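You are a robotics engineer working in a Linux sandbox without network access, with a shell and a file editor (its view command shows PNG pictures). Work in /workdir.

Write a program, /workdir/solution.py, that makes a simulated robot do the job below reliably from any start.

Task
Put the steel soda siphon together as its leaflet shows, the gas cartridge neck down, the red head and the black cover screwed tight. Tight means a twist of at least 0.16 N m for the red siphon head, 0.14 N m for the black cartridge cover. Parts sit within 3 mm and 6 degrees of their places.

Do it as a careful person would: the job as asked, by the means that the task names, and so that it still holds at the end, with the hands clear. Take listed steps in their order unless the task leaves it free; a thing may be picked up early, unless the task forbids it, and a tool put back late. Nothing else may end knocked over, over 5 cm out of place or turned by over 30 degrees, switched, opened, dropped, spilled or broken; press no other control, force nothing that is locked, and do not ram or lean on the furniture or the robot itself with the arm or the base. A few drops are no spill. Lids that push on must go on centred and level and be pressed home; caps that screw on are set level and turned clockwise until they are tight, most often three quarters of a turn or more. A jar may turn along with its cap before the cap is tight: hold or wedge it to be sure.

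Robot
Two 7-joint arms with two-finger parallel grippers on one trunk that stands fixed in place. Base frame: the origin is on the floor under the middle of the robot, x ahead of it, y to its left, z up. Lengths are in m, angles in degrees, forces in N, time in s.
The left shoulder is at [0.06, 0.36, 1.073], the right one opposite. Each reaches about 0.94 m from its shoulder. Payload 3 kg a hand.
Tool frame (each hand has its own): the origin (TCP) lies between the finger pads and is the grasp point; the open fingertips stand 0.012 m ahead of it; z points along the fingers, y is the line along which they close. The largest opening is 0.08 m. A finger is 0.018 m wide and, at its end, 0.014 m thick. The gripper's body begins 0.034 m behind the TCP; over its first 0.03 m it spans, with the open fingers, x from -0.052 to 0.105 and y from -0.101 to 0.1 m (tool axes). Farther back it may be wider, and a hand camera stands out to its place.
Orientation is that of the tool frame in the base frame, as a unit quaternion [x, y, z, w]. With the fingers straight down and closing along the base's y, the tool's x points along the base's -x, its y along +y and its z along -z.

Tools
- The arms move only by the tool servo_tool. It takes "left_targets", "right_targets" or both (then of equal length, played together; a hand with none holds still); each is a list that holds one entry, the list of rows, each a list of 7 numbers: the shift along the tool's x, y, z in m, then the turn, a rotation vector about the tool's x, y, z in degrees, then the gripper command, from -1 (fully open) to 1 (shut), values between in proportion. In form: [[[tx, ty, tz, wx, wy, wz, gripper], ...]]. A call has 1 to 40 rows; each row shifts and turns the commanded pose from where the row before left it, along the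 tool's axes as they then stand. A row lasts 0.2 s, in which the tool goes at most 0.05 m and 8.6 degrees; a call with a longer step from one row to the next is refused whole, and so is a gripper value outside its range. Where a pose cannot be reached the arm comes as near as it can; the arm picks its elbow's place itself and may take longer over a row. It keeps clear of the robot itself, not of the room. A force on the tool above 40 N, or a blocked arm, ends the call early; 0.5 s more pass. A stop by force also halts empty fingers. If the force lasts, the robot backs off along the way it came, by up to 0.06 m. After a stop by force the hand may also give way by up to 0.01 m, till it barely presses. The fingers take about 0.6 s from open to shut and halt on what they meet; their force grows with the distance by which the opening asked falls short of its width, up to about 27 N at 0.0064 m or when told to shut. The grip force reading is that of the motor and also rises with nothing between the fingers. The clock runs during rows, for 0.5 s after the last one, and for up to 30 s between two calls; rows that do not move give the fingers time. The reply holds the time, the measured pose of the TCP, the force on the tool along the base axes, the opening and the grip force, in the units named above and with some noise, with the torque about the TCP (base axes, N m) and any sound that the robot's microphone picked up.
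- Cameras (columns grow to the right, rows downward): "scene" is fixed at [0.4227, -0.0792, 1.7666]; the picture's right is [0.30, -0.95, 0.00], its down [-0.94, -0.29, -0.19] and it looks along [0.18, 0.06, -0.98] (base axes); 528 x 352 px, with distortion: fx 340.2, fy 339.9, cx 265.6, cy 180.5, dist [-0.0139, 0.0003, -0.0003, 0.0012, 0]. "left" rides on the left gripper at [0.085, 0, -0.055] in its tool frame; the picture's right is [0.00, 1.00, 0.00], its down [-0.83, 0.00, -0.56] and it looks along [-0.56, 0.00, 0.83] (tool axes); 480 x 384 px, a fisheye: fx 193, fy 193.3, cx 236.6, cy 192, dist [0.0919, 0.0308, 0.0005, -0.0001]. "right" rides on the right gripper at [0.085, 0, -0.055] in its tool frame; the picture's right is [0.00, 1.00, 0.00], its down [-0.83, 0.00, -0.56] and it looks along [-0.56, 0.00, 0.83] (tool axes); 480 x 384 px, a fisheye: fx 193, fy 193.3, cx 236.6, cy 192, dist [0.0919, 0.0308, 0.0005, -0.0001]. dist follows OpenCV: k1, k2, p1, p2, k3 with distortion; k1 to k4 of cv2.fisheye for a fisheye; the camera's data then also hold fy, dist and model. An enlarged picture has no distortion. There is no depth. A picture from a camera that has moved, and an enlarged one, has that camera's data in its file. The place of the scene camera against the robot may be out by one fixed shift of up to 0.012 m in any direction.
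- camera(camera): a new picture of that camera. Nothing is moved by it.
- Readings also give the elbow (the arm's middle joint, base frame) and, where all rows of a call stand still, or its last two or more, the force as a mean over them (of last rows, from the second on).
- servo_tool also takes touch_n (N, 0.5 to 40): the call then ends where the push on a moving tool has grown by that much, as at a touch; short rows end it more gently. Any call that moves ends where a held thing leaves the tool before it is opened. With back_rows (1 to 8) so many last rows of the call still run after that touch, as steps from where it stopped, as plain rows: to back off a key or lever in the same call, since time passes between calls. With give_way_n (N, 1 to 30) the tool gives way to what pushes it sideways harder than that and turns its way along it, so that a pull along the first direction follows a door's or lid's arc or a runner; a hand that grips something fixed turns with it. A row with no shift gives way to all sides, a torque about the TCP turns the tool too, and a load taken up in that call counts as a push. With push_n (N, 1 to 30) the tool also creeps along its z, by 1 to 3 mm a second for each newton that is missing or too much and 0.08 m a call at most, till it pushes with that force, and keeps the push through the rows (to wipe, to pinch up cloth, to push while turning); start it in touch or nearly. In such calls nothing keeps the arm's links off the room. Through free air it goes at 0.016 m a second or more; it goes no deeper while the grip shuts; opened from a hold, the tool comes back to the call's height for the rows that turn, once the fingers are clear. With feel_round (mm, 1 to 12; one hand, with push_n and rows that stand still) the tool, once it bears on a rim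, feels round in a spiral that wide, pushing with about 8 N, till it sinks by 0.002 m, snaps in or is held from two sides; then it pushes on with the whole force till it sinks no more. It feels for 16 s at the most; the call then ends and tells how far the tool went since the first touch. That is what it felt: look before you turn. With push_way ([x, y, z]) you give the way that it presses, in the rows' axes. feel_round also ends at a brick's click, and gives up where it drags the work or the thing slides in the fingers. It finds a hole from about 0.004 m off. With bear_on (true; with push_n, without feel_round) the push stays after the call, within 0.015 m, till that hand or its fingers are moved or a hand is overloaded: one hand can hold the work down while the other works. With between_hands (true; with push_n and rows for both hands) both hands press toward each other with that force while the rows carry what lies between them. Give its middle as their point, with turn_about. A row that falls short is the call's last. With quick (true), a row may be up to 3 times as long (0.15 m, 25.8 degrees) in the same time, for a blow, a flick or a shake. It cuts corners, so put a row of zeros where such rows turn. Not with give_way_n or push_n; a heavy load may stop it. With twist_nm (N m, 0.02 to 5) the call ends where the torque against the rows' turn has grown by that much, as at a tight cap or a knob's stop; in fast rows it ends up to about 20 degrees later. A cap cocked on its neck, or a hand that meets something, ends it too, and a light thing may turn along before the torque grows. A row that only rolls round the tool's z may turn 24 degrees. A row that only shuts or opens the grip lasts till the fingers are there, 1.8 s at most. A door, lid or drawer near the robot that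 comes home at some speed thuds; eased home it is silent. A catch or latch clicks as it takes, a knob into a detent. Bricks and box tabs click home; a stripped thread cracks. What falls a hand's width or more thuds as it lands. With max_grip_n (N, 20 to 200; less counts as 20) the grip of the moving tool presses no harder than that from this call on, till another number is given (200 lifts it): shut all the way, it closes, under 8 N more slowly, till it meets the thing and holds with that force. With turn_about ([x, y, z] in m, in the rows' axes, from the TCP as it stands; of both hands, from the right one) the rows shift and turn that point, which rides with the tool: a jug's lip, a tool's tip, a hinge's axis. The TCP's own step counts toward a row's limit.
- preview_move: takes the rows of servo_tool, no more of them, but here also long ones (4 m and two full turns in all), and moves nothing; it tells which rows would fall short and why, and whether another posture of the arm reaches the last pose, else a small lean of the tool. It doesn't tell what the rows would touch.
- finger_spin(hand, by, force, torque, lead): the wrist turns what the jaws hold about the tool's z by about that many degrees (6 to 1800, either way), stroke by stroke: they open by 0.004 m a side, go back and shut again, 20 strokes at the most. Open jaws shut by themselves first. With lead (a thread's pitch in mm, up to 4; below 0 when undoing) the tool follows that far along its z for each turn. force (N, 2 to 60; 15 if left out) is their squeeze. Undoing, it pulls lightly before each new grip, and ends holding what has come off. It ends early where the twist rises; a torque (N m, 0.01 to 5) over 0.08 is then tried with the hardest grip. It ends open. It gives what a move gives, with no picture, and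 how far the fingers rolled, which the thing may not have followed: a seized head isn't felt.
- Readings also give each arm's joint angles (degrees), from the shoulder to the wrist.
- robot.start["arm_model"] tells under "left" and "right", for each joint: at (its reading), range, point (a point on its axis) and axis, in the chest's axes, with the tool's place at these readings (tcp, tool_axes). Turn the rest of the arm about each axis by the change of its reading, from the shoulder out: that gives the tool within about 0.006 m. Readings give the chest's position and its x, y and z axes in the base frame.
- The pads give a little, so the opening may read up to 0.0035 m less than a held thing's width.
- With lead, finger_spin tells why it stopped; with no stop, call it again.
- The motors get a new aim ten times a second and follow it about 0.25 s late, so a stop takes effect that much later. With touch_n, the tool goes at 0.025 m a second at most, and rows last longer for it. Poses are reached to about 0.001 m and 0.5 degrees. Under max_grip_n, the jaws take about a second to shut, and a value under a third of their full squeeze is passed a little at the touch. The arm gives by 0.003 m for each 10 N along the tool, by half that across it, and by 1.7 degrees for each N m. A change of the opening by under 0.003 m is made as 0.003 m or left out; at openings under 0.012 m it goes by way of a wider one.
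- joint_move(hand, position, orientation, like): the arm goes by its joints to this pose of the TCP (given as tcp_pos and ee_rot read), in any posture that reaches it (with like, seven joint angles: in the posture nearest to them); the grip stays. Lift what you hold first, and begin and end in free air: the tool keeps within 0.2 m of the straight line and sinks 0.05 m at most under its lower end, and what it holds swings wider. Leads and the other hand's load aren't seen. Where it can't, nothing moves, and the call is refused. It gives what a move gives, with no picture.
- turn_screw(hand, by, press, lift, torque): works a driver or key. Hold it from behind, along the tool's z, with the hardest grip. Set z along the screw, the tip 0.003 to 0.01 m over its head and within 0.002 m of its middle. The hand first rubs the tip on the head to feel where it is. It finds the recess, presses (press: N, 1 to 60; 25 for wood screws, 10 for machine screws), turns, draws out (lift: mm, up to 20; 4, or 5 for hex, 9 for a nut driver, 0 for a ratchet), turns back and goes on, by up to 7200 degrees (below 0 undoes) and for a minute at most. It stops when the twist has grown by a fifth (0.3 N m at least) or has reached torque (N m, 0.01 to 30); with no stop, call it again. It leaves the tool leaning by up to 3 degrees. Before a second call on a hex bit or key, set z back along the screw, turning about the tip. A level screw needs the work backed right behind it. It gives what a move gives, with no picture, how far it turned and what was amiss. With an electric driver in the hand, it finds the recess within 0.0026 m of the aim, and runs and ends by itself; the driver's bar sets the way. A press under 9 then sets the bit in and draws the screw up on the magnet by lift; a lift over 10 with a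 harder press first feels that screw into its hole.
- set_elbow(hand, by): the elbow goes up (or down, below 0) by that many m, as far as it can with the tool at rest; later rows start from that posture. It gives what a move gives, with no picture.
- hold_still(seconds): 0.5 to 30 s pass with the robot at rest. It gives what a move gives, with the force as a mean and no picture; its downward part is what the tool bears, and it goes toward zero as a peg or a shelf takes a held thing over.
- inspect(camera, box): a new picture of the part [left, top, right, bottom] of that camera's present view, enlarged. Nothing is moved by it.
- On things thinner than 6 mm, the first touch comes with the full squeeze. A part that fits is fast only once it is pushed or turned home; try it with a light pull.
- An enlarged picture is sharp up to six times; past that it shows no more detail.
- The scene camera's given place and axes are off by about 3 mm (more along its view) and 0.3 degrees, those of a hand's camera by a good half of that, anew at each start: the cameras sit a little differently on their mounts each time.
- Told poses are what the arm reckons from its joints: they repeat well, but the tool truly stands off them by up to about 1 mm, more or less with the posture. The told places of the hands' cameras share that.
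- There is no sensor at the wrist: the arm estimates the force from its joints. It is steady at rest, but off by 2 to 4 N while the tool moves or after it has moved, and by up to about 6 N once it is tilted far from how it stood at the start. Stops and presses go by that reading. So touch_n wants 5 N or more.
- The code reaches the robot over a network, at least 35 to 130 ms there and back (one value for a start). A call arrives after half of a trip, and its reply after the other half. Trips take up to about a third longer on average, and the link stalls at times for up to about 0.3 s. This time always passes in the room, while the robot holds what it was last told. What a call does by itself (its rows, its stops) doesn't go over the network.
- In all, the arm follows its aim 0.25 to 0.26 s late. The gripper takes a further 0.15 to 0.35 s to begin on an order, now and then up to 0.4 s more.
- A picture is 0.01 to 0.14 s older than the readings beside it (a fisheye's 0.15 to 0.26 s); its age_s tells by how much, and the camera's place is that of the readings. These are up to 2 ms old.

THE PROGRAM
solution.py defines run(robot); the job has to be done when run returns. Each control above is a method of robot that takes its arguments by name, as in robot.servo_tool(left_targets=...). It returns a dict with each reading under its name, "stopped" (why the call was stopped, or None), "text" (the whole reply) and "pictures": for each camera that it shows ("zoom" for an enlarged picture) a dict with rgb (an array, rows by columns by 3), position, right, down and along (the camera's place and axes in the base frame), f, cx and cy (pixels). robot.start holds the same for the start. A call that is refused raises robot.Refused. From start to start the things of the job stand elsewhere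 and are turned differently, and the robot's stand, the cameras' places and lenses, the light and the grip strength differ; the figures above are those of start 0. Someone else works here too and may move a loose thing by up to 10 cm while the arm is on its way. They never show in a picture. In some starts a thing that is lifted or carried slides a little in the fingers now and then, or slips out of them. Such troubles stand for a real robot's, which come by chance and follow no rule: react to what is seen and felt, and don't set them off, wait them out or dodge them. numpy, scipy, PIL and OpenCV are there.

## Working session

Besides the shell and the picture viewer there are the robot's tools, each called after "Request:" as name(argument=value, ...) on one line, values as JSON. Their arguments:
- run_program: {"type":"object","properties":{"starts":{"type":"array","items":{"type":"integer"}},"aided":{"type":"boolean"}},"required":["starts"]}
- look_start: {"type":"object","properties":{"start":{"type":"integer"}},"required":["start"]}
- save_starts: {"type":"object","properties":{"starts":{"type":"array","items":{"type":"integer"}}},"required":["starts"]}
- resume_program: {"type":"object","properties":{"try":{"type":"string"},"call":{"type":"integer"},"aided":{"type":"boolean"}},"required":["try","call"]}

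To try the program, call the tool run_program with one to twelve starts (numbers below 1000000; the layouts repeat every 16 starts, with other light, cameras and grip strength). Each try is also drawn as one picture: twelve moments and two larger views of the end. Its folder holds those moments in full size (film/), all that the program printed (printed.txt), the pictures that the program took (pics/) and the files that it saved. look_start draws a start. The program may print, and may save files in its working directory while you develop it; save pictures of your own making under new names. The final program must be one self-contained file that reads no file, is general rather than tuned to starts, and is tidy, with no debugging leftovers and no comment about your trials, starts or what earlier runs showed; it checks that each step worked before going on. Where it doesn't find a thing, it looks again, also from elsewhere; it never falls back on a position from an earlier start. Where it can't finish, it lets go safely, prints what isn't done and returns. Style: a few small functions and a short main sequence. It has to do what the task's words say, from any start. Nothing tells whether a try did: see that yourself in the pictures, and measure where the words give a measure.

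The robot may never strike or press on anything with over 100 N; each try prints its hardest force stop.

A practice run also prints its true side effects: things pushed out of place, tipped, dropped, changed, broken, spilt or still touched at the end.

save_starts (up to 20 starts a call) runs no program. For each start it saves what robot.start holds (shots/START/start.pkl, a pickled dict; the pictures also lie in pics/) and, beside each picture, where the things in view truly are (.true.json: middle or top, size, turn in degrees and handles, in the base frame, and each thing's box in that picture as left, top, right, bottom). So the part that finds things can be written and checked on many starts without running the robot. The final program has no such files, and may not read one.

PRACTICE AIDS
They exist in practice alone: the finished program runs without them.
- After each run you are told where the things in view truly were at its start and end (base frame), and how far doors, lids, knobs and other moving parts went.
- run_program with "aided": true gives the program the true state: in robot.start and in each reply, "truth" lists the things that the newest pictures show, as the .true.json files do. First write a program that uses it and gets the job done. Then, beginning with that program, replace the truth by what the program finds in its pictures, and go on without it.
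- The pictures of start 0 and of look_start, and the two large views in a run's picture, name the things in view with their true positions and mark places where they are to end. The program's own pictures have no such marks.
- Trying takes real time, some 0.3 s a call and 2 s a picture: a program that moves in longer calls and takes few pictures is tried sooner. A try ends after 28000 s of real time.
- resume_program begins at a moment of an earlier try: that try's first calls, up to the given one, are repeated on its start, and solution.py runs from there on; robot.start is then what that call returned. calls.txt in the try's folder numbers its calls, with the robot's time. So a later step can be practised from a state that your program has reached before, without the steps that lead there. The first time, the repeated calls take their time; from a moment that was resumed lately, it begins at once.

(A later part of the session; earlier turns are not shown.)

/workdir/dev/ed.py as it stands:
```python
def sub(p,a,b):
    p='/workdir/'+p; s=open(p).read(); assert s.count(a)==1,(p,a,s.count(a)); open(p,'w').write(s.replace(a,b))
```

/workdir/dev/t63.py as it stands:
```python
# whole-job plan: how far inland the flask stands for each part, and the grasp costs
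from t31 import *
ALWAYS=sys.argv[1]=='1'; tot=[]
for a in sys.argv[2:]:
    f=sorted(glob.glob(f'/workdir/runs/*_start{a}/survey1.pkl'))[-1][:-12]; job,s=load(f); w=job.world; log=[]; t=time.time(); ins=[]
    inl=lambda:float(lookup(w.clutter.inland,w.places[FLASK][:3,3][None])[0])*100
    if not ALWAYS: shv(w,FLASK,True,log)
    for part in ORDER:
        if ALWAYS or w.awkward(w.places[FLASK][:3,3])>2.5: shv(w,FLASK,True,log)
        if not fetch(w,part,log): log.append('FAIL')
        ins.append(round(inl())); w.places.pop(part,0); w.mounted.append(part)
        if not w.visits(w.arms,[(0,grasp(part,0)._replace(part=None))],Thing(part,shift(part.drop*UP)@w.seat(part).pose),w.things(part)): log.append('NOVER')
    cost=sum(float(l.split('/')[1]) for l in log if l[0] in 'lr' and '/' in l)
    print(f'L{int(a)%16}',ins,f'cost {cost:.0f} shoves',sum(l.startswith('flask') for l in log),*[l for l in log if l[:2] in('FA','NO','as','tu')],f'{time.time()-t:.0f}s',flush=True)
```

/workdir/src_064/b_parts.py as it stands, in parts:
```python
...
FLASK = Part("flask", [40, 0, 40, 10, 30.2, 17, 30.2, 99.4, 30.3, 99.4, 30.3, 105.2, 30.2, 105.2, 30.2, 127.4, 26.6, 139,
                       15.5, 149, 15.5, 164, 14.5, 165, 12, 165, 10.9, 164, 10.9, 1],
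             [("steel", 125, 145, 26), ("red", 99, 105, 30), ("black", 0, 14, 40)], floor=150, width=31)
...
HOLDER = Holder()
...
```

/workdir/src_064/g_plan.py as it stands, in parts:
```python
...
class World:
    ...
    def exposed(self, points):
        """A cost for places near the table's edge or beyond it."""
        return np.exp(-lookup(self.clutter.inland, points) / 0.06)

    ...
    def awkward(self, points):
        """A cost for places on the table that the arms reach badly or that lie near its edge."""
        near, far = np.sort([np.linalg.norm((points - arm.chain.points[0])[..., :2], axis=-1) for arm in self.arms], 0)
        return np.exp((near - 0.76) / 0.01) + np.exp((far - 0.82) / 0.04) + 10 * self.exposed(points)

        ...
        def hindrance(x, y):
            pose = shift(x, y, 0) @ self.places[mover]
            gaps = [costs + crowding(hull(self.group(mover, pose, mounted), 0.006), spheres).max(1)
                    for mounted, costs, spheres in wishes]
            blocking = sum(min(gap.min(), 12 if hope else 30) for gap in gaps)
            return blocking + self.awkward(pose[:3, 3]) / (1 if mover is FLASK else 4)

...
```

```bash
cd /workdir && cat src/g_plan.py src/h_job.py src/i_main.py
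```

```text
# ---------------------------------------------------------------- planning

BACK = 0.06                                 # how far before a grasp the hand stops to look
WRIST = np.array([[0, 0, -0.25, 0.075]])
TOP = Block(shift(0.9, 0, TABLE - 0.1), (0.44, 0.7, 0.1))
Visit = namedtuple("Visit", "cost arm held way path")


def opening(width):
    return min(width + 0.018, 0.08)


def grasp(part, lean, depth=0.0035):
    """The hold in which the tool leans that far from the part's axis."""
    half_pad = 0.009 * np.abs(heading(lean)).sum()
    return Hold(part, inverse(shift(0, 0, part.floor + half_pad) @ turn(Y, 180 - lean) @ shift(0, 0, -depth)), part.width)


def grasps(thing):
    """The ways to hold a resting thing, each with a cost."""
    part, depths = thing.part, (0.0035, 0.007) if lying(thing.pose) else (0.0035,)
    found = [(200 * (depth - 0.0035) + 0.005 * max(lean - 30, 0) + 0.02 * (lean + 90) * (part is GASKET),
              grasp(part, lean, depth)) for lean in range(-90, 91, 15) for depth in depths]
    flip = shift(0, 0, part.length + 0.005 * (part is SLEEVE)) @ turn(Y, 180)
    other_end = [(cost + 0.2, held._replace(pose=held.pose @ flip)) for cost, held in found]
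    return other_end if thing.pose[2, 2] < -0.7 else found + other_end * (part in (GASKET, COVER) and lying(thing.pose))


def makeshifts(thing):
    """Holds that serve only to move a lying part: the tube by its stem, a short part by its two ends."""
    part = thing.part
    if part is TUBE:
        return [(10 * down, Hold(part, grasp(part, side * lean, 0.007).pose @ shift(0, 0, down), 0.007))
                for down in (0.04, 0.07, 0.1) for side in (1, -1) for lean in (75, 90, 105, 120, 135)]
    ends = turn(X, 90) @ shift(0, 0, -part.length / 2)
    return [(200 * (depth - 0.0035), Hold(part, shift(0, 0, depth) @ turn(UP, side) @ turn(Y, lean) @ ends, part.length))
            for depth in (0.0035, 0.007, 0.0095) for side in (0, 180) for lean in range(0, 180, 36)]


def leaning(held):
    return np.degrees(np.arctan2(-held.pose[0, 2], -held.pose[2, 2]))


def mountable(held):
    """Whether the camera sees both the part's slant and the siphon when the part is brought to it in this grasp."""
    return held.width == held.part.width and -98 < leaning(held) < 68 and abs(leaning(held) + 58) > 8


def rolls(thing):
    """The thing's pose turned about its own axis, in the ways that fingers can follow."""
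    if not lying(thing.pose):
        return thing.pose @ spins(180 if thing.part is HOLDER else 15)
    level = frame(thing.pose[:3, 3], thing.pose[:3, 2], UP)
    return level @ np.array([turn(UP, half + roll) for half in (0, 180) for roll in (-16, -8, 0, 8, 16)])


def lifted(poses, spheres, ceiling):
    """The tool poses, raised till hand and wrist are clear above the ceiling."""
    balls = carried(poses, np.vstack([spheres, WRIST]))
    out = poses.copy()
    out[..., 2, 3] += np.maximum(ceiling + 0.025 - (balls[..., 2] - balls[..., 3]).min(-1), 0)
    return out


def approaches(poses, skew, held, ceiling):
    """For each grasp pose: the way that the empty hand comes down to it and that the loaded hand goes up."""
    poses[:, :3, :3] = turn(UP, skew)[:3, :3] @ poses[:, :3, :3]
    gap, hover = opening(held.width), poses @ shift(0, 0, -BACK)
    empty = lifted(hover, hand_spheres(gap), ceiling)
    loaded = lifted(poses, hand_spheres(gap, held), ceiling) if held.part in ORDER else hover
    return np.stack([empty, (empty + hover) / 2, hover, poses, (poses + loaded) / 2, loaded], 1)


def swept(visit):
    """Spheres round the hand and the arm, at each pose of a visit."""
    hand = carried(visit.way, hand_spheres(opening(visit.held.width)))
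    return np.concatenate([hand, visit.arm.chain.spheres(visit.path)], 1)


def distinct(visits):
    """The first of the visits for each arm and hold."""
    found = {}
    for visit in visits:
        found.setdefault((visit.arm, id(visit.held)), visit)
    return found.values()


def cheapest(options):
    return min(options, key=lambda option: option[0], default=None)


class World:
    """What is known of the table, and the plans that follow from it."""

    def __init__(self, arms):
        self.arms = arms
        self.places = {}     # the poses of the flask, the holder and the loose parts
        self.mounted = []    # the parts on the flask
        self.high = 0.0      # how far the last of them still stands over its place
        self.borrowed = np.zeros(3)   # how far the holder has been moved out of the way
        self.chance, self.whim = np.random.default_rng(0), 0.0   # after a mishap, plans vary by this much cost
        self.clutter = Block(shift(1.1, 0, 0.8), (0.2, 1, 0.25))   # till it is seen: all that may stand at the back

    def group(self, part, pose, mounted=None):
        """The thing at that pose, with all that is mounted on it."""
        riders = (self.mounted if mounted is None else mounted) if part is FLASK else []
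        return [Thing(part, pose)] + [Thing(rider, pose @ shift(0, 0, rider.seat + self.high * (rider is riders[-1])))
                                      for rider in riders]

    def siphon(self):
        return self.group(FLASK, self.places[FLASK])

    def unmount(self):
        """Notes that the part that was set last is not on the siphon."""
        self.mounted.pop()
        self.high = 0

    def things(self, *but):
        return [thing for place in self.places.items() for thing in self.group(*place) if thing.part not in but]

    def seat(self, part):
        return Thing(part, self.places[FLASK] @ shift(0, 0, part.seat))

    def ceiling(self):
        return max([0.91] + [block.corners()[:, 2].max() for block in hull(self.things())])

    def room(self, arm, things):
        return [TOP, self.clutter, *hull(things, 0.004), *arm.other.blocks(arm.other.rest)]

    def visits(self, arms, holds, thing, obstacles, skew=0):
        """All the ways for these arms to come to the thing with one of these grasps, cheapest first."""
        poses, ceiling, found = rolls(thing), self.ceiling(), []
        ways = np.vstack([approaches(poses @ inverse(held.pose), skew, held, ceiling) for cost, held in holds])
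        for arm in arms:
            paths, costs = arm.chain.follow(ways, hand_spheres(opening(holds[0][1].width)), self.room(arm, obstacles))
            costs += np.repeat([cost for cost, held in holds], len(poses)) + 0.6 * (1 + ways[:, 3, 2, 2])
            costs += self.whim * self.chance.random(len(costs))
            found += [Visit(costs[k], arm, holds[k // len(poses)][1], ways[k], paths[k])
                      for k in np.flatnonzero(costs < np.inf)]
        return sorted(found, key=lambda visit: visit.cost)

    def picks(self, thing, obstacles=None):
        """The ways to take a thing. Where need be, the jaws come askew to a lying one and turn it as they shut."""
        obstacles = self.things(thing.part) if obstacles is None else obstacles
        most = {GASKET: 0, HEAD: 12}.get(thing.part, 24) if lying(thing.pose) else 0
        ways = [(grasps, skew) for skew in (0, 12, -12, 24, -24) if abs(skew) <= most]
        if lying(thing.pose) and thing.part not in (HEAD, COVER):
            ways += [(makeshifts, skew) for skew in ((0, 18, -18) if thing.part is TUBE else (0,))]
        for holds, skew in ways:
            if found := self.visits(self.arms, holds(thing), thing, obstacles, skew):
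                break
        return found

    def neighbours(self, thing):
        """The loose parts that may keep the hands from the thing, nearest first."""
        loose = [Thing(part, self.places[part]) for part in ORDER if part in self.places and part is not thing.part]
        gaps = [min(block.distance(outline([thing])).min() for block in hull([other])) for other in loose]
        return [loose[k] for k in np.argsort(gaps) if gaps[k] < 0.08]

    def delivery(self, arm, held, start):
        """The best way to bring a held part from the posture start to its place on the siphon, if there is one."""
        def carrying(visit):
            passed = arm.chain.links(np.linspace(start, visit.path[-1], 9))[2][:, :3, 3]
            return np.abs(visit.path[-1] - start).max() / 200 + 1.5 * self.exposed(passed).mean()

        goal = Thing(held.part, shift((0.003 + held.part.drop) * UP) @ self.seat(held.part).pose)
        return cheapest(visit._replace(cost=visit.cost + carrying(visit))
                        for visit in self.visits([arm], [(0, held)], goal, self.things(held.part)))

    def direct(self, thing):
        """The best way to take the thing such that it can be mounted in that grasp, if there is one."""
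        options = []
        for pick in distinct(self.picks(thing)):
            if options and pick.cost + 0.6 > cheapest(options).cost:
                break
            if mountable(pick.held) and (delivery := self.delivery(pick.arm, pick.held, pick.path[-1])):
                options.append(pick._replace(cost=pick.cost + delivery.cost))
        return cheapest(options)

    def aside(self, *things):
        """A way to take one of the things such that it can be laid down elsewhere, if there is one."""
        picks = (pick for thing in things for pick in distinct(self.picks(thing)))
        return next((pick for pick in picks if any(self.rests(pick.arm, pick.held))), None)

    def getaway(self, arm):
        """The poses through which to lift a load above all things; it stays low while it is near the table's edge."""
        top = lifted(arm.pose, arm.spheres(), self.ceiling())[2, 3] - arm.pose[2, 3]
        steps = [far * heading(yaw) for far in (0.04, 0.08, 0.12, 0.16) for yaw in range(0, 360, 30)]
        detours = [[0 * UP, low * UP, step + high * UP, step + top * UP]
                   for step in steps for low in top * np.array([0, 0.15, 0.3, 0.6]) for high in (low, top)]
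        lines = np.array([[0 * UP] + [top * UP] * 3] + detours)
        passed = np.linspace(lines[:, :-1], lines[:, 1:], 11, axis=2)
        ways = np.tile(arm.pose, (len(lines), 22, 1, 1))
        ways[..., :3, 3] += passed[:, 1:].reshape(len(lines), 22, 3)
        costs = arm.chain.follow(ways, arm.spheres() + [0, 0, 0, 0.006], self.room(arm, self.things())[1:], arm.q[None])[1]
        costs[0] = min(costs[0], 4)   # straight up is known to be clear
        peril = self.peril(middle(arm.load(arm.pose)[0]) + passed)
        costs += 150 * (np.sum(peril.mean(2) * np.linalg.norm(np.diff(lines, axis=1), axis=2), 1) + 0.08 * peril[:, -1, -1])
        print("  getaway", middle(arm.load(arm.pose)[0]), lines[costs.argmin(), 1:].ravel(), round(costs[0], 1), round(costs.min(), 1))  #DEV
        return [shift(point) @ arm.pose for point in lines[costs.argmin(), 1:]]

    def space(self, things, height):
        """For each cell: how far it is from the table's edge and from all that is higher than height."""
        taken = ~self.clutter.table | (self.clutter.heights > height)
        for block in hull(things):
            if block.corners()[:, 2].max() > TABLE + height:
                taken = cv2.fillConvexPoly(np.uint8(taken), cv2.convexHull(np.int32(cells(block.corners())[:, ::-1])), 1) > 0
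        return ndimage.distance_transform_edt(~taken, CELL)

    def exposed(self, points):
        """A cost for places near the table's edge or beyond it."""
        return np.exp(-lookup(self.clutter.inland, points) / 0.06)

    def peril(self, points):
        """How likely a part's fall from these points would end off the table, out of reach or on other things."""
        scatter = 0.02 + 0.25 * (points[..., 2] - TABLE)
        reach = np.min([np.linalg.norm((points - arm.chain.points[0])[..., :2], axis=-1) for arm in self.arms], 0)
        ground = points * [1, 1, 0] + TABLE * UP
        loose = [np.linalg.norm(ground - middle(thing), axis=-1) for thing in self.things(FLASK, HOLDER, *self.mounted)]
        return (0.03 + np.exp(-lookup(self.clutter.inland, points) / scatter) + 0.3 * np.exp((reach - 0.86) / scatter)
                + 0.3 * np.exp(-self.clutter.distance(ground) / 0.02) + sum(0.3 * np.exp(-gap / scatter) for gap in loose))

    def awkward(self, points):
        """A cost for places on the table that the arms reach badly or that lie near its edge."""
        near, far = np.sort([np.linalg.norm((points - arm.chain.points[0])[..., :2], axis=-1) for arm in self.arms], 0)
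        return np.exp((near - 0.76) / 0.01) + np.exp((far - 0.82) / 0.04) + 10 * self.exposed(points)

    def rests(self, arm, held):
        """The visits and poses with which a held part can be laid down, in the roomiest places first."""
        part, others = held.part, self.things(held.part)
        space, tall = self.space(others, 0), self.space(others, 0.05)
        costs = self.awkward(GRID) - 20 * np.minimum(tall, 0.16) - 20 * np.minimum(space, 0.08)
        costs[space < 0.04] = np.inf
        if part in self.places:
            costs[np.linalg.norm(GRID - middle(Thing(part, self.places[part])), axis=2) < 0.02] = np.inf
        for _ in range(8):
            if costs.min() == np.inf:
                return
            spot = GRID.reshape(-1, 3)[costs.argmin()]
            costs[np.linalg.norm(GRID - spot, axis=2) < 0.06] = np.inf
            for stance in [np.eye(4)] * (part not in (TUBE, CARTRIDGE)) + list(filter(lying, part.stances()))[::6]:
                rest = Thing(part, shift(spot) @ stance)
                visit = cheapest(self.visits([arm], [(0, held)], Thing(part, shift(0.002 * UP) @ rest.pose), others))
                if visit and lookup(space, carried(rest.pose, part.spheres())[:, :3]).min() > 0.025:
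                    yield visit, rest

    def wishes(self, part, mover, count, hope):
        """The best ways to take a part were the mover not there, and to take the holder if that blocks them all.

        With hope, a way counts at a price even where the other of the flask and the holder has to be moved as well.
        """
        mounted, other = ORDER[:ORDER.index(part)], FLASK if mover is HOLDER else HOLDER
        later = [Thing(p, self.places[p]) for p in ORDER[len(mounted) + 1:] if p in self.places]
        for wanted in (part, HOLDER):
            if not (picks := self.picks(Thing(wanted, self.places[wanted]), later)):
                return
            spheres = np.array([swept(pick) for pick in picks])
            blocked = crowding(hull(self.group(other, self.places[other], mounted), 0.004), spheres).max(1)
            costs = np.minimum(blocked, 4 * (wanted is part) if hope else 30)
            costs += [pick.cost + 1.5 * (not mountable(pick.held)) for pick in picks]
            best = costs.argsort()[:count]
            yield mounted, costs[best], spheres[best, 1:5]
            if mover is HOLDER or blocked.min() < np.inf or not hope:
                return
            mounted = [*mounted, part]   # the holder has to be put back afterwards

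    def beside(self, mover):
        return self.things(mover, *(self.mounted if mover is FLASK else []))
< truncated lines 271-505 >
... #DEV
            if support < 0.55 or seen[:3, 2] @ thing.pose[:3, 2] < 0:
                raise Trouble(f"the {part.name} is not where it was")
            pose = shift(arm.pose[:3, 3] - view.tool[:3, 3]) @ seen @ inverse(thing.pose) @ pose
        self.reach(arm, pose)
        self.grip(arm, part, visit.held.width)
        return arm

    def pick(self, visit):
        arm = self.take(visit)
        arm.held = visit.held
        arm.move(shift(0.02 * UP) @ arm.pose, speed=0.04)
        arm.move(*self.world.getaway(arm), speed=0.07)
        self.see_load(arm)
        return arm

    def lower(self, arm, pose):
        """Feels its way down to just below the pose; returns how far above it the hand has stopped."""
        start = arm.pose[2, 3] - pose[2, 3]
        for height in np.linspace(start, -0.004, int(start / 0.06) + 2)[1:]:
            arm.move(shift(height * UP) @ pose, speed=0.02, touch_n=7)
            if arm.stopped:
                break
        return arm.pose[2, 3] - pose[2, 3]

    def release(self, arm, width):
        arm.jaws(opening(width))
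        arm.held = None
        arm.move(arm.pose @ shift(0, 0, -BACK), speed=0.05)

    def put_down(self, arm):
        """Lays the held part on the table, if it can where it is easily taken up again."""
        part, options = arm.held.part, []
        for visit, rest in self.world.rests(arm, arm.held):
            onward = self.world.direct(rest)
            options.append((visit.cost + (onward.cost if onward else 20), visit, rest))
            if cheapest(options)[0] < 0.4 * len(options):
                break
        if not options:
            raise Trouble(f"no room to lay the {part.name} down")
        _, visit, rest = cheapest(options)
        print("  put down", middle(rest), rest.pose[:3, 2], round(_, 2))  #DEV
        self.travel(arm, visit.path[-1])
        arm.move(shift(0.025 * UP) @ visit.way[3], speed=0.06)
        self.lower(arm, arm.aligned(rest.pose))
        self.release(arm, arm.held.width)
        self.world.places[part] = rest.pose

    def shove(self, mover, tracks):
        """Carries the flask or the holder low over the table along one of the tracks; tells whether it could."""
        world = self.world
        if not (plan := world.carry(mover, tracks)):
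            return False
        visit, track = plan
        print("shove", mover.name, visit.arm.name, round(leaning(visit.held)), track[1], track[2], round(visit.cost, 2))  #DEV
        arm = self.take(visit)
        start = arm.pose
        try:
            arm.move(*[shift(point) @ start for point in track], speed=0.04)
        finally:
            step = (arm.pose - start)[:3, 3] * [1, 1, 0]
            world.places[mover] = shift(step) @ world.places[mover]
            world.borrowed += step * (mover is HOLDER)
            if arm.spans(visit.held.width):
                self.lower(arm, shift(step) @ start)
        self.release(arm, visit.held.width)
        return True

    def put_back(self):
        """Returns the holder to its place, if it had to make room."""
        world = self.world
        if np.linalg.norm(world.borrowed) > 0.03:
            self.shove(HOLDER, world.tracks(HOLDER, -np.outer([1, 0.85, 0.7], world.borrowed)))

    def fetch(self, part):
        """Takes the part in a grasp in which it can be mounted; for that it may have to move things about first."""
        world = self.world
        if world.awkward(world.places[FLASK][:3, 3]) > 2.5:
            self.shove(FLASK, world.shoves(FLASK))
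        for _ in range(7):
            thing = Thing(part, world.places[part])
            if visit := world.direct(thing):
                print("fetch", part.name, visit.arm.name, "lean", round(leaning(visit.held)), round(visit.cost, 2))  #DEV
                return self.pick(visit)
            if not (visit := world.aside(thing)) and any(
                    self.shove(mover, world.shoves(mover, hope)) for hope in (True, False) for mover in (FLASK, HOLDER)):
                continue
            if not (visit := visit or world.aside(*world.neighbours(thing))):
                break
            print("aside", visit.held.part.name, visit.arm.name, round(leaning(visit.held)), visit.held.width, round(visit.cost, 2))  #DEV
            self.put_down(self.pick(visit))
        raise Trouble(f"no way to take the {part.name}")

    # the leaflet's steps

    def place(self, arm):
        """Sets the held part on the siphon."""
        part, world = arm.held.part, self.world
        if not (mountable(arm.held) and (visit := world.delivery(arm, arm.held, arm.q))):
            self.put_down(arm)
            raise Trouble(f"the {part.name} has to be taken afresh")
        self.park(arm.other)
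        self.travel(arm, visit.path[-1])
        start = arm.pose
        arm.move(self.vantage(arm), speed=0.08)
        self.see_siphon(arm)
        above = outline(world.siphon())[:, 2].max() - TABLE - part.seat + 0.012
        arm.move(start, speed=0.08)
        arm.move(arm.aligned(shift(above * UP) @ world.seat(part).pose), speed=0.05)
        self.see_load(arm)
        pose = arm.aligned(world.seat(part).pose)
        arm.move(shift((above - 0.005) * UP) @ pose, speed=0.02)
        high = self.lower(arm, shift(part.drop * UP) @ pose)
        print("  set at", round(high * 1000, 1), (arm.pose - pose)[:2, 3] * 1000, bool(arm.stopped))  #DEV
        if not -0.003 - part.drop < high < part.play - part.drop + 0.002:
            raise Trouble(f"the {part.name} does not go in")
        self.release(arm, part.width)
        world.mounted.append(part)
        world.high, self.turned = max(high, 0), 0

    def over(self, part):
        """Brings a hand straight over the part on the siphon."""
        top = Thing(part, shift(part.drop * UP) @ self.world.siphon()[-1].pose)
        visits = self.world.visits(self.arms, [(0, grasp(part, 0)._replace(part=None))], top, self.world.things(part))
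        if not visits:
            raise Trouble(f"the {part.name} is out of reach")
        return self.approach(min(visits, key=lambda visit: visit.cost + np.abs(visit.path[0] - visit.arm.q).max() / 150))

    def plumb(self, arm, height):
        """The pose with the tool straight down over the siphon, at this height over the table."""
        return frame(self.world.places[FLASK][:3, 3] + height * UP, -UP, arm.pose[:3, 0])

    def see_top(self, arm):
        """Looks where the part that was set last stands, and how high; tells whether it sits level."""
        world = self.world
        part, pose = world.siphon()[-1]
        view = arm.look(apply(pose, np.outer([max(part.length - 0.04, 0), part.length], UP)), part.radius + 0.01)
        for high in (world.high, 0, part.play):
            thing = Thing(part, shift(high * UP) @ world.seat(part).pose)
            (seen,), support = fit(view, [thing], shift(middle(thing)), (4, 4, 2.5, 0.7, 0.7, 0.01), world.things(part))
            if support > 0.4:
                break
        top = apply(arm.pose @ inverse(view.tool) @ seen.pose, np.array([[0, 0, part.length]]))[0]
        print("  top", round(support, 2), (top - apply(pose, np.array([[0, 0, part.length]]))[0]) * 1000, round(angle(seen.pose[:3, 2], UP), 1), relyaw(self, part))  #DEV
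        if support > 0.4:
            world.places[FLASK] = shift(*top[:2], TABLE)
            world.high = float(np.clip(top[2] - part.length - part.seat - TABLE, 0, part.play))
        return support > 0.4

    def pinch(self, arm, part):
        """Goes straight down over the part on the siphon and grips it."""
        height = self.world.high + part.seat + max(part.floor + part.drop + 0.0125, part.length - 0.016)
        self.reach(arm, self.plumb(arm, height))
        try:
            self.grip(arm, part, part.width)
        except Trouble:
            self.world.unmount()
            raise

    def unhand(self, arm, part):
        arm.jaws(opening(part.width))
        arm.move(self.plumb(arm, self.world.high + part.seat + part.length + BACK), speed=0.05)

    def centre(self, arm, part):
        """Finds the part on the siphon; one that sits askew is pinched straight from two sides."""
        if self.see_top(arm):
            return
        self.see_siphon(arm)
        for _ in range(2):
            arm.servo([[0, 0, 0, 0, 0, 15 * np.sign(np.subtract(*arm.spare_turn()))]] * 6)
            self.pinch(arm, part)
            self.unhand(arm, part)
        self.see_top(arm)

    def rethread(self, arm, part):
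        """Lifts the gripped part, which has slid past the start of its thread, and sets it on again."""
        start = arm.pose
        arm.move(shift((part.play + 0.009) * UP) @ start, speed=0.02)
        self.world.high, self.turned = max(self.lower(arm, start), 0), 0
        print("Not caught, set again at", round(self.world.high * 1000, 1))  #DEV

    def stroke(self, arm, twist):
        """Turns the gripped part clockwise, pressing down so that the flask stays still; tells whether it met the twist."""
        arm.push(PUSH)
        t0 = arm.reply[arm.name + "_torque"][2]  #DEV
        spare = arm.spare_turn()[0]
        arm.servo([[0, 0, 0, 0, 0, 9]] * int(min(spare - 20, 290) / 9), push_n=PUSH, twist_nm=twist)
        met = "torque grew" in (arm.stopped or "")
        tq = arm.reply[arm.name + "_torque"][2], arm.reply[arm.name + "_force"][2]  #DEV
        arm.push(1)
        self.turned += spare - arm.spare_turn()[0]
        print("  stroke", round(spare - arm.spare_turn()[0]), round(self.turned), met, twist, t0, tq, arm.reply[arm.name + "_torque"][2])  #DEV
        return met

    def screw(self, arm, part):
        """Screws the part tight. The arm's torque reading is rough: it takes three stops in a row, at the thread's end."""
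        stops = []   # how far it had been turned before each of them
        for count, twist in enumerate([0.28] * 12 + [part.tight + 0.05] * 5):
            arm.servo([[0, 0, 0, 0, 0, -18]] * int(max(arm.spare_turn()[1] - 25, 18) / 18))
            self.centre(arm, part)
            self.pinch(arm, part)
            if count < 4 and self.turned < 300 and self.world.high < 0.002:
                self.rethread(arm, part)
            else:
                stops.append(self.turned)
                if not self.stroke(arm, twist):
                    stops.clear()
            self.unhand(arm, part)
            if len(stops) >= 3 and (self.turned > THREAD or self.turned - stops[-3] < 45):
                return
        raise Trouble(f"the {part.name} does not get tight")

    def press(self, arm, part):
        """Presses the part home with the fingertips, and feels whether it sits at its height."""
        world = self.world
        for _ in range(3):
            self.centre(arm, part)
            home = self.plumb(arm, part.seat + part.length + 0.012)
            arm.move(shift((world.high + 0.012) * UP) @ home, speed=0.05)
            arm.jaws(part.span)
            proud = self.lower(arm, home) > 0.0015
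            for force in (15, 28, 30):
                arm.push(force)
                world.high = arm.pose[2, 3] - home[2, 3]
                print("  press", force, round(world.high * 1000, 1), arm.reply[arm.name + "_force"])  #DEV
                if world.high < 0.002 and (force > 15 or not proud):
                    break
            arm.push(1)
            arm.move(shift((world.high + 0.02) * UP) @ home, speed=0.05)
            self.unhand(arm, part)
            if abs(world.high) < 0.0028:
                world.high = 0
                return
            if world.high < 0:
                world.unmount()
                raise Trouble(f"the {part.name} is not on the siphon")
        raise Trouble(f"the {part.name} stands {1000 * world.high:.0f} mm too high")

    def mount(self):
        """The next step of the leaflet."""
        world, part, holding = self.world, self.to_do[0], [arm for arm in self.arms if arm.held]
        if holding or part in world.places:
            self.place(holding[0] if holding else self.fetch(part))
            checkpoint(self, "set " + part.name)  #DEV
        elif part not in world.mounted:   # not on the table: it may have dropped into its place
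            world.mounted.append(part)
        arm = self.over(part)
        if part.tight:
            self.screw(arm, part)
        self.press(arm, part)
        self.to_do.pop(0)

    # trouble

    def steady(self, arm):
        """After a step that went wrong: sees what the hand still holds, and takes it clear."""
        arm.read(self.robot.hold_still(seconds=0.5))
        if arm.held and not arm.spans(arm.held.width):
            arm.held = None
        if not arm.held and arm.pose[2, 3] < self.world.ceiling() + 0.02:
            arm.jaws(min(arm.gap + 0.016, 0.08) if arm.grip > -1 else 0.08)
            arm.move(arm.pose @ shift(0, 0, -0.04), speed=0.04, touch_n=15)
        self.rise(arm)

    def persist(self, step):
        """Does a step; where it goes wrong, looks over the table again and tries in another way."""
        for attempt in range(15):
            self.world.whim = 0.5 * (attempt % 8)
            try:
                if attempt:
                    for arm in self.arms:
                        self.steady(arm)
                    self.survey()
                for arm in self.arms:
                    if arm.held and (attempt % 3 == 0 or arm.held.part is not self.to_do[0]):
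                        self.put_down(arm)
                return step()
            except Exception as trouble:
                print("Trouble:", last := trouble)
                backtrace(trouble)  #DEV
        raise Trouble(last)

    def prepare(self):
        """Finds everything, and stands the flask where there is room to work."""
        if not self.surveys:
            for arm in self.arms:
                arm.calibrate()
            self.survey()
        for part in ORDER:
            if part not in self.world.places:
                raise Trouble(f"the {part.name} is not to be seen")
        self.shove(FLASK, self.world.shoves(FLASK))

    def leave(self):
        """Lays down what the hands still hold and takes them clear."""
        for arm, step in itertools.product(self.arms, (self.steady, self.put_down, self.park)):
            try:
                if arm.held or step != self.put_down:
                    step(arm)
            except Exception as trouble:
                print(f"Not done: the {arm.name} hand is not clear ({trouble})")
                backtrace(trouble)  #DEV


def run(robot):
    job = Job(robot)
    try:
        job.persist(job.prepare)
        while job.to_do:
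            job.persist(job.mount)
            job.persist(job.put_back)
            finished(job, job.world.mounted[-1])  #DEV
    except Trouble as trouble:
        print("Stopped:", trouble)
    job.leave()
    for part in job.to_do:
        print(f"Not done: the {part.name} is not in its place")
    if np.linalg.norm(job.world.borrowed) > 0.045:
        print("Not done: the tube holder is not back in its place")
```

```bash
cd /workdir && sed -n 225,320p src/g_plan.py; sed -n 1,195p src/h_job.py
```

```text
    def awkward(self, points):
        """A cost for places on the table that the arms reach badly or that lie near its edge."""
        near, far = np.sort([np.linalg.norm((points - arm.chain.points[0])[..., :2], axis=-1) for arm in self.arms], 0)
        return np.exp((near - 0.76) / 0.01) + np.exp((far - 0.82) / 0.04) + 10 * self.exposed(points)

    def rests(self, arm, held):
        """The visits and poses with which a held part can be laid down, in the roomiest places first."""
        part, others = held.part, self.things(held.part)
        space, tall = self.space(others, 0), self.space(others, 0.05)
        costs = self.awkward(GRID) - 20 * np.minimum(tall, 0.16) - 20 * np.minimum(space, 0.08)
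        costs[space < 0.04] = np.inf
        if part in self.places:
            costs[np.linalg.norm(GRID - middle(Thing(part, self.places[part])), axis=2) < 0.02] = np.inf
        for _ in range(8):
            if costs.min() == np.inf:
                return
            spot = GRID.reshape(-1, 3)[costs.argmin()]
            costs[np.linalg.norm(GRID - spot, axis=2) < 0.06] = np.inf
            for stance in [np.eye(4)] * (part not in (TUBE, CARTRIDGE)) + list(filter(lying, part.stances()))[::6]:
                rest = Thing(part, shift(spot) @ stance)
                visit = cheapest(self.visits([arm], [(0, held)], Thing(part, shift(0.002 * UP) @ rest.pose), others))
                if visit and lookup(space, carried(rest.pose, part.spheres())[:, :3]).min() > 0.025:
                    yield visit, rest

    def wishes(self, part, mover, count, hope):
        """The best ways to take a part were the mover not there, and to take the holder if that blocks them all.

        With hope, a way counts at a price even where the other of the flask and the holder has to be moved as well.
        """
        mounted, other = ORDER[:ORDER.index(part)], FLASK if mover is HOLDER else HOLDER
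        later = [Thing(p, self.places[p]) for p in ORDER[len(mounted) + 1:] if p in self.places]
        for wanted in (part, HOLDER):
            if not (picks := self.picks(Thing(wanted, self.places[wanted]), later)):
                return
            spheres = np.array([swept(pick) for pick in picks])
            blocked = crowding(hull(self.group(other, self.places[other], mounted), 0.004), spheres).max(1)
            costs = np.minimum(blocked, 4 * (wanted is part) if hope else 30)
            costs += [pick.cost + 1.5 * (not mountable(pick.held)) for pick in picks]
            best = costs.argsort()[:count]
            yield mounted, costs[best], spheres[best, 1:5]
            if mover is HOLDER or blocked.min() < np.inf or not hope:
                return
            mounted = [*mounted, part]   # the holder has to be put back afterwards

    def beside(self, mover):
        return self.things(mover, *(self.mounted if mover is FLASK else []))

    def tracks(self, mover, steps):
        """The ways low over the table by which the mover can make these steps, straight or round a corner."""
        discs, others = carried(self.places[mover], mover.spheres()), self.beside(mover)
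        if mover is FLASK:
            others.append(Thing(HOLDER, shift(-self.borrowed) @ self.places[HOLDER]))
        tracks = np.array([[0 * step, step * bend, step] for step in steps for bend in (0.5, X, Y)])
        lines = discs[:, :3] + np.vstack([np.linspace(tracks[:, k], tracks[:, k + 1], 15) for k in (0, 1)])[..., None, :]
        gaps = [(lookup(self.space(others, height), lines) - discs[:, 3]).min(-1) for height in (0, 0.044)]
        low, high = [gap.min(0) > np.minimum(gap[0] - 0.002, 0.008) for gap in gaps]
        tracks[..., 2] = np.where(low, 0.012, 0.054)[:, None]
        return tracks[high & (gaps[0][-1] > (0.015 if mover is FLASK else 0.002))]

    def shoves(self, mover, hope=True):
        """The tracks to places for the flask or the holder that leave more room to take the loose parts, best first."""
        parts = [part for part in ORDER if part in self.places][:None if mover is FLASK and hope else 1]
        wishes = [wish for part in parts for wish in self.wishes(part, mover, 150 if part is parts[0] else 40, hope)]

        @functools.cache
        def hindrance(x, y):
            pose = shift(x, y, 0) @ self.places[mover]
            gaps = [costs + crowding(hull(self.group(mover, pose, mounted), 0.006), spheres).max(1)
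                    for mounted, costs, spheres in wishes]
            blocking = sum(min(gap.min(), 12 if hope else 30) for gap in gaps)
            return blocking + self.awkward(pose[:3, 3]) / (1 if mover is FLASK else 4)

        ticks, toil = np.arange(-0.4, 0.41, 0.02), 1.5 if mover is FLASK else 15
        steps = [(x, y, 0) for x in ticks for y in ticks if 0.01 < np.hypot(x, y) < (0.4 if mover is FLASK else 0.2)]
        tracks = self.tracks(mover, np.array(steps))
        costs = np.array([hindrance(*track[-1, :2]) + 1 + toil * length(track) + 3 * (track[0, 2] > 0.02)
                          for track in tracks])
        print("  shoves", mover.name, "now", round(hindrance(0, 0), 1), "best", np.sort(costs)[:1], len(costs))  #DEV
        return [tracks[k] for k in costs.argsort() if costs[k] < min(hindrance(0, 0), np.inf if hope else 30)]

    def carry(self, mover, tracks):
        """The first of these tracks that an arm can take the mover along, with the visit for it, if there is one."""
        handle = self.seat(HEAD) if mover is FLASK and HEAD in self.mounted else Thing(mover, self.places[mover])
        picks = self.picks(handle)[:24] if len(tracks) else []
        for track, pick in itertools.product(tracks[:16], picks):
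            passed = np.vstack([np.linspace(a, b, 4) for a, b in zip(track, track[1:])])
            way = [shift(point) @ pick.way[3] for point in passed] + list(shift(*track[-1, :2], 0) @ pick.way[3::-1])
            room, hand = self.room(pick.arm, self.beside(mover)), hand_spheres(opening(pick.held.width))
            if pick.arm.chain.follow(np.array([way]), hand, room, pick.path[3:4])[1][0] < pick.cost + 2:
                return pick, track


# ---------------------------------------------------------------- the job

Lookout = namedtuple("Lookout", "arm q view")
LOOKOUTS = (0.45, 0.86, 0.2), (0.82, 0.48, 0.25), (0.42, 0.7, 0.18), (0.86, 0.56, 0.3)   # ahead, ahead, aside
PUSH = 24        # the force with which a part is pressed down while it is turned
THREAD = 1100    # a little more than the three turns that the head and the cover take


class Job:
    """The robot's work: looking, moving and the steps of the leaflet."""

    def __init__(self, robot):
        self.robot = robot
        self.arms = left, right = Arm(robot, "left"), Arm(robot, "right")
        left.other, right.other = right, left
        self.world = World(self.arms)
        self.to_do, self.surveys = list(ORDER), 0
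        self.turned = 0   # how far the part that was set last has been turned

    # moving about

    def rise(self, arm):
        high = lifted(arm.pose, arm.spheres(), self.world.ceiling())
        if high[2, 3] - arm.pose[2, 3] > 0.01:
            arm.move(high, speed=0.08)

    def travel(self, arm, q):
        """Takes the arm up and over everything on the table to the posture q."""
        self.rise(arm)
        layer = Block(shift(0.9, 0, 0), (0.44, 0.6, self.world.ceiling() - 0.01))
        arm.travel(q, [layer, self.world.clutter, *arm.other.blocks(arm.other.q)])

    def park(self, arm):
        if arm.away_from(arm.rest):
            self.travel(arm, arm.rest)

    def approach(self, visit):
        """Brings the open hand to where it looks at the thing."""
        self.park(visit.arm.other)
        self.travel(visit.arm, visit.path[0])
        visit.arm.jaws(opening(visit.held.width))
        visit.arm.move(visit.way[2], speed=0.08)
        return visit.arm

    # looking

    def lookout(self, arm, x, y):
        eye, aim = np.array([x, 0.03 - y * arm.chain.inward, 1.14]), (0.71, 0.03 - 0.05 * arm.chain.inward, TABLE)
        poses = frame(eye, aim - eye) @ spins(20) @ turn(Y, 14) @ shift(-CAMERA[:3, 3])
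        poses = lifted(poses, arm.spheres(), self.world.ceiling() + 0.02)
        room = [TOP, self.world.clutter, *arm.other.blocks(arm.other.q)]
        paths, costs = arm.chain.follow(poses[:, None], arm.spheres(), room)
        if costs.min() < np.inf:
            self.travel(arm, paths[costs.argmin(), 0])
        if not arm.held:
            arm.jaws(0.08)
        arm.read(self.robot.hold_still(seconds=0.5))
        return Lookout(arm, arm.q, View(self.robot.camera(camera=arm.name)["pictures"][arm.name], arm.offset, arm.gap))

    def peer(self, lookouts, points, known):
        """An enlarged picture of the points from the one of these lookouts where least is in the way."""
        arm, q, _ = min(lookouts, key=lambda at: at.view.hidden(points, known).mean() + 0.15 * at.arm.away_from(at.q))
        if arm.away_from(q):
            self.travel(arm, q)
        return arm.look(points, 0.02)

    def find(self, survey, lookouts, part, known):
        """The first of the survey's candidates that enlarged pictures bear out."""
        marks = CAPPED if part is FLASK and HEAD in self.world.mounted else part.marks
        doubtful = []
        for pose in survey.candidates(part, marks):
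            if part is HOLDER:
                return pose
            things = self.world.group(part, pose)
            views = [self.peer(lookouts[k::2], outline(things[:1]), known) for k in (0, 1)]
            pose, support = settle(views, things, 5, known)
            print("  find", part.name, lying(pose), pose[:2, 3], round(support, 2))  #DEV
            if support > 0.5:
                return pose
            doubtful.append((views, things[0]))
        for views, thing in doubtful[:3] * (part in ORDER):
            pose, support = propped(views, thing, known)
            print("  propped", part.name, pose[:3, 2], pose[:3, 3], round(support, 2))  #DEV
            if support > 0.5:
                return pose

    def survey(self):
        """Finds the flask, the holder and the loose parts, each time from other lookouts."""
        world, held = self.world, [arm.held.part for arm in self.arms if arm.held]
        arms = sorted(self.arms, key=lambda arm: abs(arm.pose[1, 3]))
        *ahead, aside = LOOKOUTS[self.surveys % len(LOOKOUTS)]
        lookouts = [self.lookout(arm, max(x, 0.6) if arm.held else x, aside) for x in ahead for arm in arms]
        self.surveys += 1
        survey, known = Survey([at.view for at in lookouts], [at.arm.load(at.view.tool) for at in lookouts]), []
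        for part in (HOLDER, SLEEVE, TUBE, FLASK, HEAD, COVER, VALVE, GASKET, CARTRIDGE):
            if part not in (HOLDER, FLASK, *self.to_do) or part in held:
                continue
            pose = self.find(survey, lookouts, part, known)
            if pose is None and part is FLASK and set(self.to_do) & set(world.mounted):
                world.unmount()
                pose = self.find(survey, lookouts, part, known)
            if pose is not None:
                world.places[part] = pose
                if part in world.mounted:
                    world.unmount()
                known += world.group(part, pose)
                survey.strike(known if part not in (HOLDER, SLEEVE, TUBE) else [])
            elif part in (HOLDER, FLASK):
                raise Trouble(f"the {part.name} is not to be seen")
        world.clutter = Clutter(survey)
        surveyed(self, survey)  #DEV

    def see_load(self, arm):
        """Looks how the part sits in the hand."""
        view = arm.look(outline(arm.load(arm.pose)), 0.008)
        part, pose, width = arm.held
        squeezed = view.tool @ np.diag([1, (arm.gap + 0.0007) / width if part is GASKET else 1, 1, 1])
        guesses = [(0 * X, 2, 0.3), (0 * X, 3, 4), (0 * X, 7, 12)] + [(0.011 * way, 4, 5) for way in (X, -X, UP, -UP)]
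        fits = [fit(view, [Thing(part, squeezed @ shift(slid) @ pose)], view.tool, (slide, 0.4, slide, 0.5, swing, 0.5))
                for slid, slide, swing in guesses]
        (seen,), support = next(found for found in fits if found[1] > max(other[1] for other in fits) - 0.04)
        print("  load", np.round([f[1] for f in fits], 2), round(angle(seen.pose[:3, 2], (view.tool @ pose)[:3, 2]), 1), (middle(seen) - middle(arm.load(view.tool)[0])) @ view.tool[:3, :3] * 1000)  #DEV
        if support < (0.38 if part is GASKET else 0.45) or not arm.spans(width):
            raise Trouble(f"the {part.name} does not sit in the hand as it should")
        x, _, z, origin = (inverse(view.tool) @ seen.pose)[:3].T
        arm.held = Hold(part, frame(origin, z, x), width)

    def summit(self):
        """The siphon without the cartridge, which may lean a little, and its uppermost stretch."""
        siphon = [thing for thing in self.world.siphon() if thing.part is not CARTRIDGE]
        top, depth = outline(siphon)[:, 2].max() - TABLE, 0.05 if VALVE in self.world.mounted else 0.035
        return siphon, rod(top - depth, top, 0.018)._replace(pose=siphon[0].pose @ shift(0, 0, top - depth / 2))

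    def vantage(self, arm):
        """The nearest pose from which the camera looks past its load at the top of the siphon."""
        world, summit = self.world, self.summit()[1]
        points = np.vstack([apply(summit.pose, 0.012 * spins(20)[:, :3, 0] + summit.half), summit.corners()])
        moves = list(itertools.product(*[np.arange(-0.12, 0.121, 0.04)] * 2, (0, 0.04), (0, 20, 40)))
        poses = np.array([shift(step) @ arm.pose @ turn(Y, np.copysign(tilt, leaning(arm.held))) for *step, tilt in moves])
        costs = 0.1 * arm.chain.follow(poses[:, None], arm.spheres(), world.room(arm, world.things()), arm.q[None])[1]
        costs += np.linalg.norm(moves * np.array([1, 1, 1, 0.003]), axis=1) + world.exposed(poses[:, :3, 3]) / 2
        costs += 0.2 * world.whim * world.chance.random(len(costs))
        for k in np.flatnonzero(costs < np.inf):
            view = View(arm.lens.lens, arm.offset, arm.gap, poses[k])
            ray = summit.pose[:3, 3] - view.eye
            costs[k] += (3 * view.hidden(points, arm.load(poses[k])).mean() + 4 * (ray @ ray) / max(-ray[2], 0.001)
                         + (angle(ray, view.pose[:3, 2]) / 60) ** 4)
        print("  vantage", np.array(moves[costs.argmin()]), round(costs.min(), 2))  #DEV
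        return poses[costs.argmin()] if costs.min() < np.inf else arm.pose

    def see_siphon(self, arm):
        """Looks where the siphon stands, in this arm's own reckoning; returns how far that is from where it was."""
        (siphon, summit), before = self.summit(), self.world.places[FLASK]
        view = arm.look(summit.corners(), 0.01)
        others = arm.load(view.tool) + self.world.siphon()[len(siphon):]
        seen, support = fit(view, siphon, summit.pose, (4, 4, 0.7, 0.01, 0.01, 0.01), others)
        print("  siphon", round(support, 2), (seen[0].pose - siphon[0].pose)[:3, 3] * 1000)  #DEV
        if support < 0.3:
            raise Trouble("the siphon is not where it was")
        self.world.places[FLASK] = shift(*(arm.pose @ inverse(view.tool) @ seen[0].pose)[:2, 3], TABLE)
        return (self.world.places[FLASK] - before)[:3, 3]

    # taking and setting down

    def grip(self, arm, part, width):
        arm.jaws(0, max_grip_n=20 if part is GASKET else 200)
        print("  gap", arm.gap, arm.reply[arm.name + "_gripper_force"])  #DEV
        if not arm.spans(width):
            raise Trouble(f"the fingers did not close on the {part.name}")

    def reach(self, arm, pose):
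        """Feels its way from the look to a grasp pose."""
        arm.move(pose @ shift(0, 0, -0.035), pose, speed=0.025, touch_n=8)
        if np.linalg.norm(arm.pose[:3, 3] - pose[:3, 3]) > 0.004:
            raise Trouble("the fingers met something on the way")

    def take(self, visit):
        """Goes to a resting thing, looks at it closely and grips it."""
        arm, part, pose = self.approach(visit), visit.held.part, visit.way[3]
        if part in self.world.mounted or part is FLASK:
            pose = shift(self.see_siphon(arm)) @ pose
        elif part is not HOLDER:
            thing = Thing(part, self.world.places.pop(part))
            view = arm.look(outline([thing]))
            seen, support = settle([view], [thing], 4, self.world.things())
            print("  close", round(support, 2), (seen - thing.pose)[:3, 3] * 1000)  #DEV
            if support < 0.55:
                seen, support = max((seen, support + 0.1), propped([view], thing, self.world.things()), key=lambda f: f[1])
                print("  close propped", round(support, 2), (seen - thing.pose)[:3, 3] * 1000, angle(seen[:3, 2], thing.pose[:3, 2]))  #DEV
            if support < 0.55 or seen[:3, 2] @ thing.pose[:3, 2] < 0:
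                raise Trouble(f"the {part.name} is not where it was")
            pose = shift(arm.pose[:3, 3] - view.tool[:3, 3]) @ seen @ inverse(thing.pose) @ pose
        self.reach(arm, pose)
```

```bash
cd /workdir/dev && (timeout 550 python3 t63.py 0 112 97 98 99 116 101 102 103 120 121 122 123 124 125 126 95 2>&1 | tail -20)
```

```text
L0 [17, 17, 17, 17, 17, 17, 17] cost 16 shoves 1 19s
L1 [17, 17, 17, 17, 17, 7, 9] cost 16 shoves 2 tube [-4. -6.] tube [4. 6.] aside over w32 -135/3.9>3.7 38s
L2 [6, 6, 6, 6, 12, 12, 12] cost 20 shoves 2 59s
L3 [8, 8, 8, 8, 8, 16, 16] cost 22 shoves 2 54s
L4 [7, 7, 7, 7, 7, 7, 12] cost 26 shoves 2 tube [-6.  4.] 69s
L5 [15, 15, 15, 15, 15, 15, 15] cost 20 shoves 1 16s
L6 [8, 8, 8, 8, 8, 8, 8] cost 19 shoves 1 18s
L7 [13, 13, 13, 13, 13, 13, 13] cost 19 shoves 1 aside over w32 90/2.3>3.8 31s
L8 [20, 20, 20, 20, 20, 20, 20] cost 16 shoves 1 26s
L9 [16, 16, 16, 16, 16, 16, 16] cost 15 shoves 2 37s
L10 [12, 12, 12, 12, 12, 12, 12] cost 20 shoves 1 70s
L11 [19, 19, 19, 19, 19, 19, 19] cost 22 shoves 1 tube [-6. -4.] tube [6. 8.] 35s
L12 [22, 22, 22, 22, 22, 22, 22] cost 17 shoves 0 15s
```

```bash
cd /workdir && diff -r src src_064 && echo same; cat dev/t31.py | head -80; cat dev/ed.py; pgrep -af python | head
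```

```text
same
# Monte-Carlo: parts that fell or were moved; can the planner fetch them?
from t20 import *
import copy
def fetch(w,part,log):
    for _ in range(7):
        th=Thing(part,w.places[part])
        if v:=w.direct(th): log.append(f'{v.arm.name[0]}{lean(v.held)}/{v.cost:.1f}'); return True
        if not (v:=w.aside(th)) and any(shv(w,m,h,log) for h in (True,False) for m in (FLASK,HOLDER)): continue
        if not (v:=v or w.aside(*w.neighbours(th))): return False
        p=v.held.part; del w.places[p]; opts=[]
        for d,rest in w.rests(v.arm,v.held):
            on=w.direct(rest); opts.append((d.cost+(on.cost if on else 20),rest))
            if cheapest(opts)[0]<0.4*len(opts): break
        c=cheapest(opts); log.append(f'aside {p.name[-4:]} w{v.held.width*1000:.0f} {lean(v.held)}/{v.cost:.1f}>{c and round(float(c[0]),1)}')
        if not c: return False
        w.places[p]=c[1].pose
    return False
def shv(w,m,h,log):
    with contextlib.redirect_stdout(io.StringIO()): p=w.carry(m,w.shoves(m,h))
    if p:
        st=p[1][-1]*[1,1,0]; w.places[m]=shift(st)@w.places[m]; log.append(f'{m.name[:5]}{np.round(st[:2]*100)}')
        if m is HOLDER: w.borrowed=w.borrowed+st
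    return p
def case(a,k):
    rng=np.random.default_rng(int(a)*1000+k)
    f=sorted(glob.glob(f'/workdir/runs/04[34]_start{a}/survey1.pkl'))[-1][:-12]; i=int(rng.integers(0,7)); part=ORDER[i]
    try: job,s=load(f,'done '+ORDER[i-1].name if i else 'survey1')
    except KeyError: return None
    w=job.world
    if part not in w.places: return None
    src=middle(Thing(part,w.places.pop(part))); fl=w.places[FLASK][:3,3]; sp=w.space(w.things(),0)
    st=[p for p in part.stances() if lying(p)] or [np.eye(4)]
    for _ in range(500):
        c=src+(fl-src)*rng.choice([0,0,0.5,1])+rng.normal(size=3)*0.04; c[2]=TABLE; pose=shift(c)@st[rng.integers(len(st))]
        b=carried(pose,part.spheres()); r=np.minimum(b[:,3],0.021)*(0.25 if part is TUBE else 1)
        if (lookup(sp,b[:,:3])-r).min()>0.001: break
    else: return None
    w.places[part]=pose; return w,part
if __name__=='__main__':
    for a in sys.argv[2:]:
        for k in range(int(sys.argv[1])):
            if not (c:=case(a,k)): continue
            w,part=c; log=[]; pos=middle(Thing(part,w.places[part])); t=time.time(); ok=fetch(w,part,log)
            print(a,k,part.name[-6:],'OK' if ok else 'FAIL',pos[:2],*log,f'{time.time()-t:.0f}s',flush=True)
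def sub(p,a,b):
    p='/workdir/'+p; s=open(p).read(); assert s.count(a)==1,(p,a,s.count(a)); open(p,'w').write(s.replace(a,b))
```

```bash
cd /workdir && head -20 dev/t20.py; python3 - <<'E'
import sys; sys.path.insert(0,'dev')
from ed import sub
sub('src/g_plan.py',"""            return blocking + self.awkward(pose[:3, 3]) / (1 if mover is FLASK else 4)
""","""            if mover is HOLDER:
                return blocking + self.awkward(pose[:3, 3]) / 4
            return blocking + self.awkward(pose[:3, 3]) + 20 * self.exposed(pose[:3, 3]) ** 0.75
""")
sub('src/g_plan.py',"hindrance(*track[-1, :2]) + 1 + toil","hindrance(*track[-1, :2]) + 1.5 + toil")
E
cat dev/dev.sh; dev/dev.sh; cd dev; (timeout 570 python3 t63.py 1 112 97 98 99 116 101 102 103 > /tmp/a1.txt 2>&1 &  timeout 570 python3 t63.py 1 120 121 122 123 124 125 126 95 > /tmp/a2.txt 2>&1; wait); cat /tmp/a1.txt /tmp/a2.txt
```

```text
from vis import *
from t19 import plot
import io,contextlib
class R:
    class Refused(Exception): pass
def load(folder,tag='survey1'):
    s=pickle.load(open(folder+'/states.pkl','rb'))[tag]; r=R(); r.start=s['start']
    for k in ('left','right'): r.start['pictures'][k]['rgb']=np.zeros((384,480,3),np.uint8)
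    job=Job(r); unpack(job,s); return job,s
lean=lambda h:round(-np.degrees(np.arctan2(h.pose[0, 2], -h.pose[2, 2])))
def shove(w,m):
    o=io.StringIO()
    with contextlib.redirect_stdout(o): p=w.carry(m,w.shoves(m))
    if p:
        st=p[1][-1]*[1,1,0]
        if m is HOLDER: w.borrowed=w.borrowed+st
        w.places[m]=shift(st)@w.places[m]; print(f' [{m.name[:5]} {p[0].arm.name[0]}{lean(p[0].held)} {np.round(st[:2]*100)} via {np.round(p[1][1]*100)} {re.search("now [0-9.]+",o.getvalue()).group()}]',end='')
    return p
def simulate(w):
    shove(w,FLASK); im=plot(w.things(),[],'')
#!/bin/bash
cd /workdir; cat src/[a-i]_*.py dev/aided.py dev/m5.py > solution.py; python3 -c "import ast;ast.parse(open('solution.py').read())"
L0 [17, 17, 17, 17, 17, 17, 17] cost 16 shoves 1 69s
L1 [17, 17, 17, 17, 9, 9, 9] cost 17 shoves 1 tube [-2. -6.] tube [4. 6.] aside over w32 -135/4.3>3.6 72s
L2 [10, 10, 10, 10, 12, 12, 20] cost 23 shoves 3 56s
L3 [8, 10, 10, 10, 14, 22, 22] cost 23 shoves 4 54s
L4 [20, 20, 20, 20, 7, 22, 22] cost 25 shoves 4 tube [0. 4.] 74s
L5 [19, 19, 19, 19, 19, 19, 19] cost 21 shoves 1 55s
L6 [8, 8, 8, 26, 26, 26, 26] cost 19 shoves 2 67s
L7 [13, 27, 27, 27, 27, 27, 27] cost 17 shoves 2 102s
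L8 [23, 23, 23, 23, 23, 23, 23] cost 16 shoves 1 98s
L9 [8, 16, 16, 16, 16, 16, 16] cost 15 shoves 2 99s
L10 [12, 12, 12, 12, 12, 12, 18] cost 22 shoves 2 64s
L11 [19, 19, 19, 19, 22, 22, 22] cost 22 shoves 2 tube [-6. -4.] tube [6. 8.] 86s
L12 [22, 22, 22, 22, 22, 22, 22] cost 17 shoves 0 58s
L13 [21, 21, 21, 11, 11, 19, 19] cost 16 shoves 3 tube [-2.  4.] 99s
L14 [25, 25, 25, 25, 25, 25, 25] cost 15 shoves 1 65s
```

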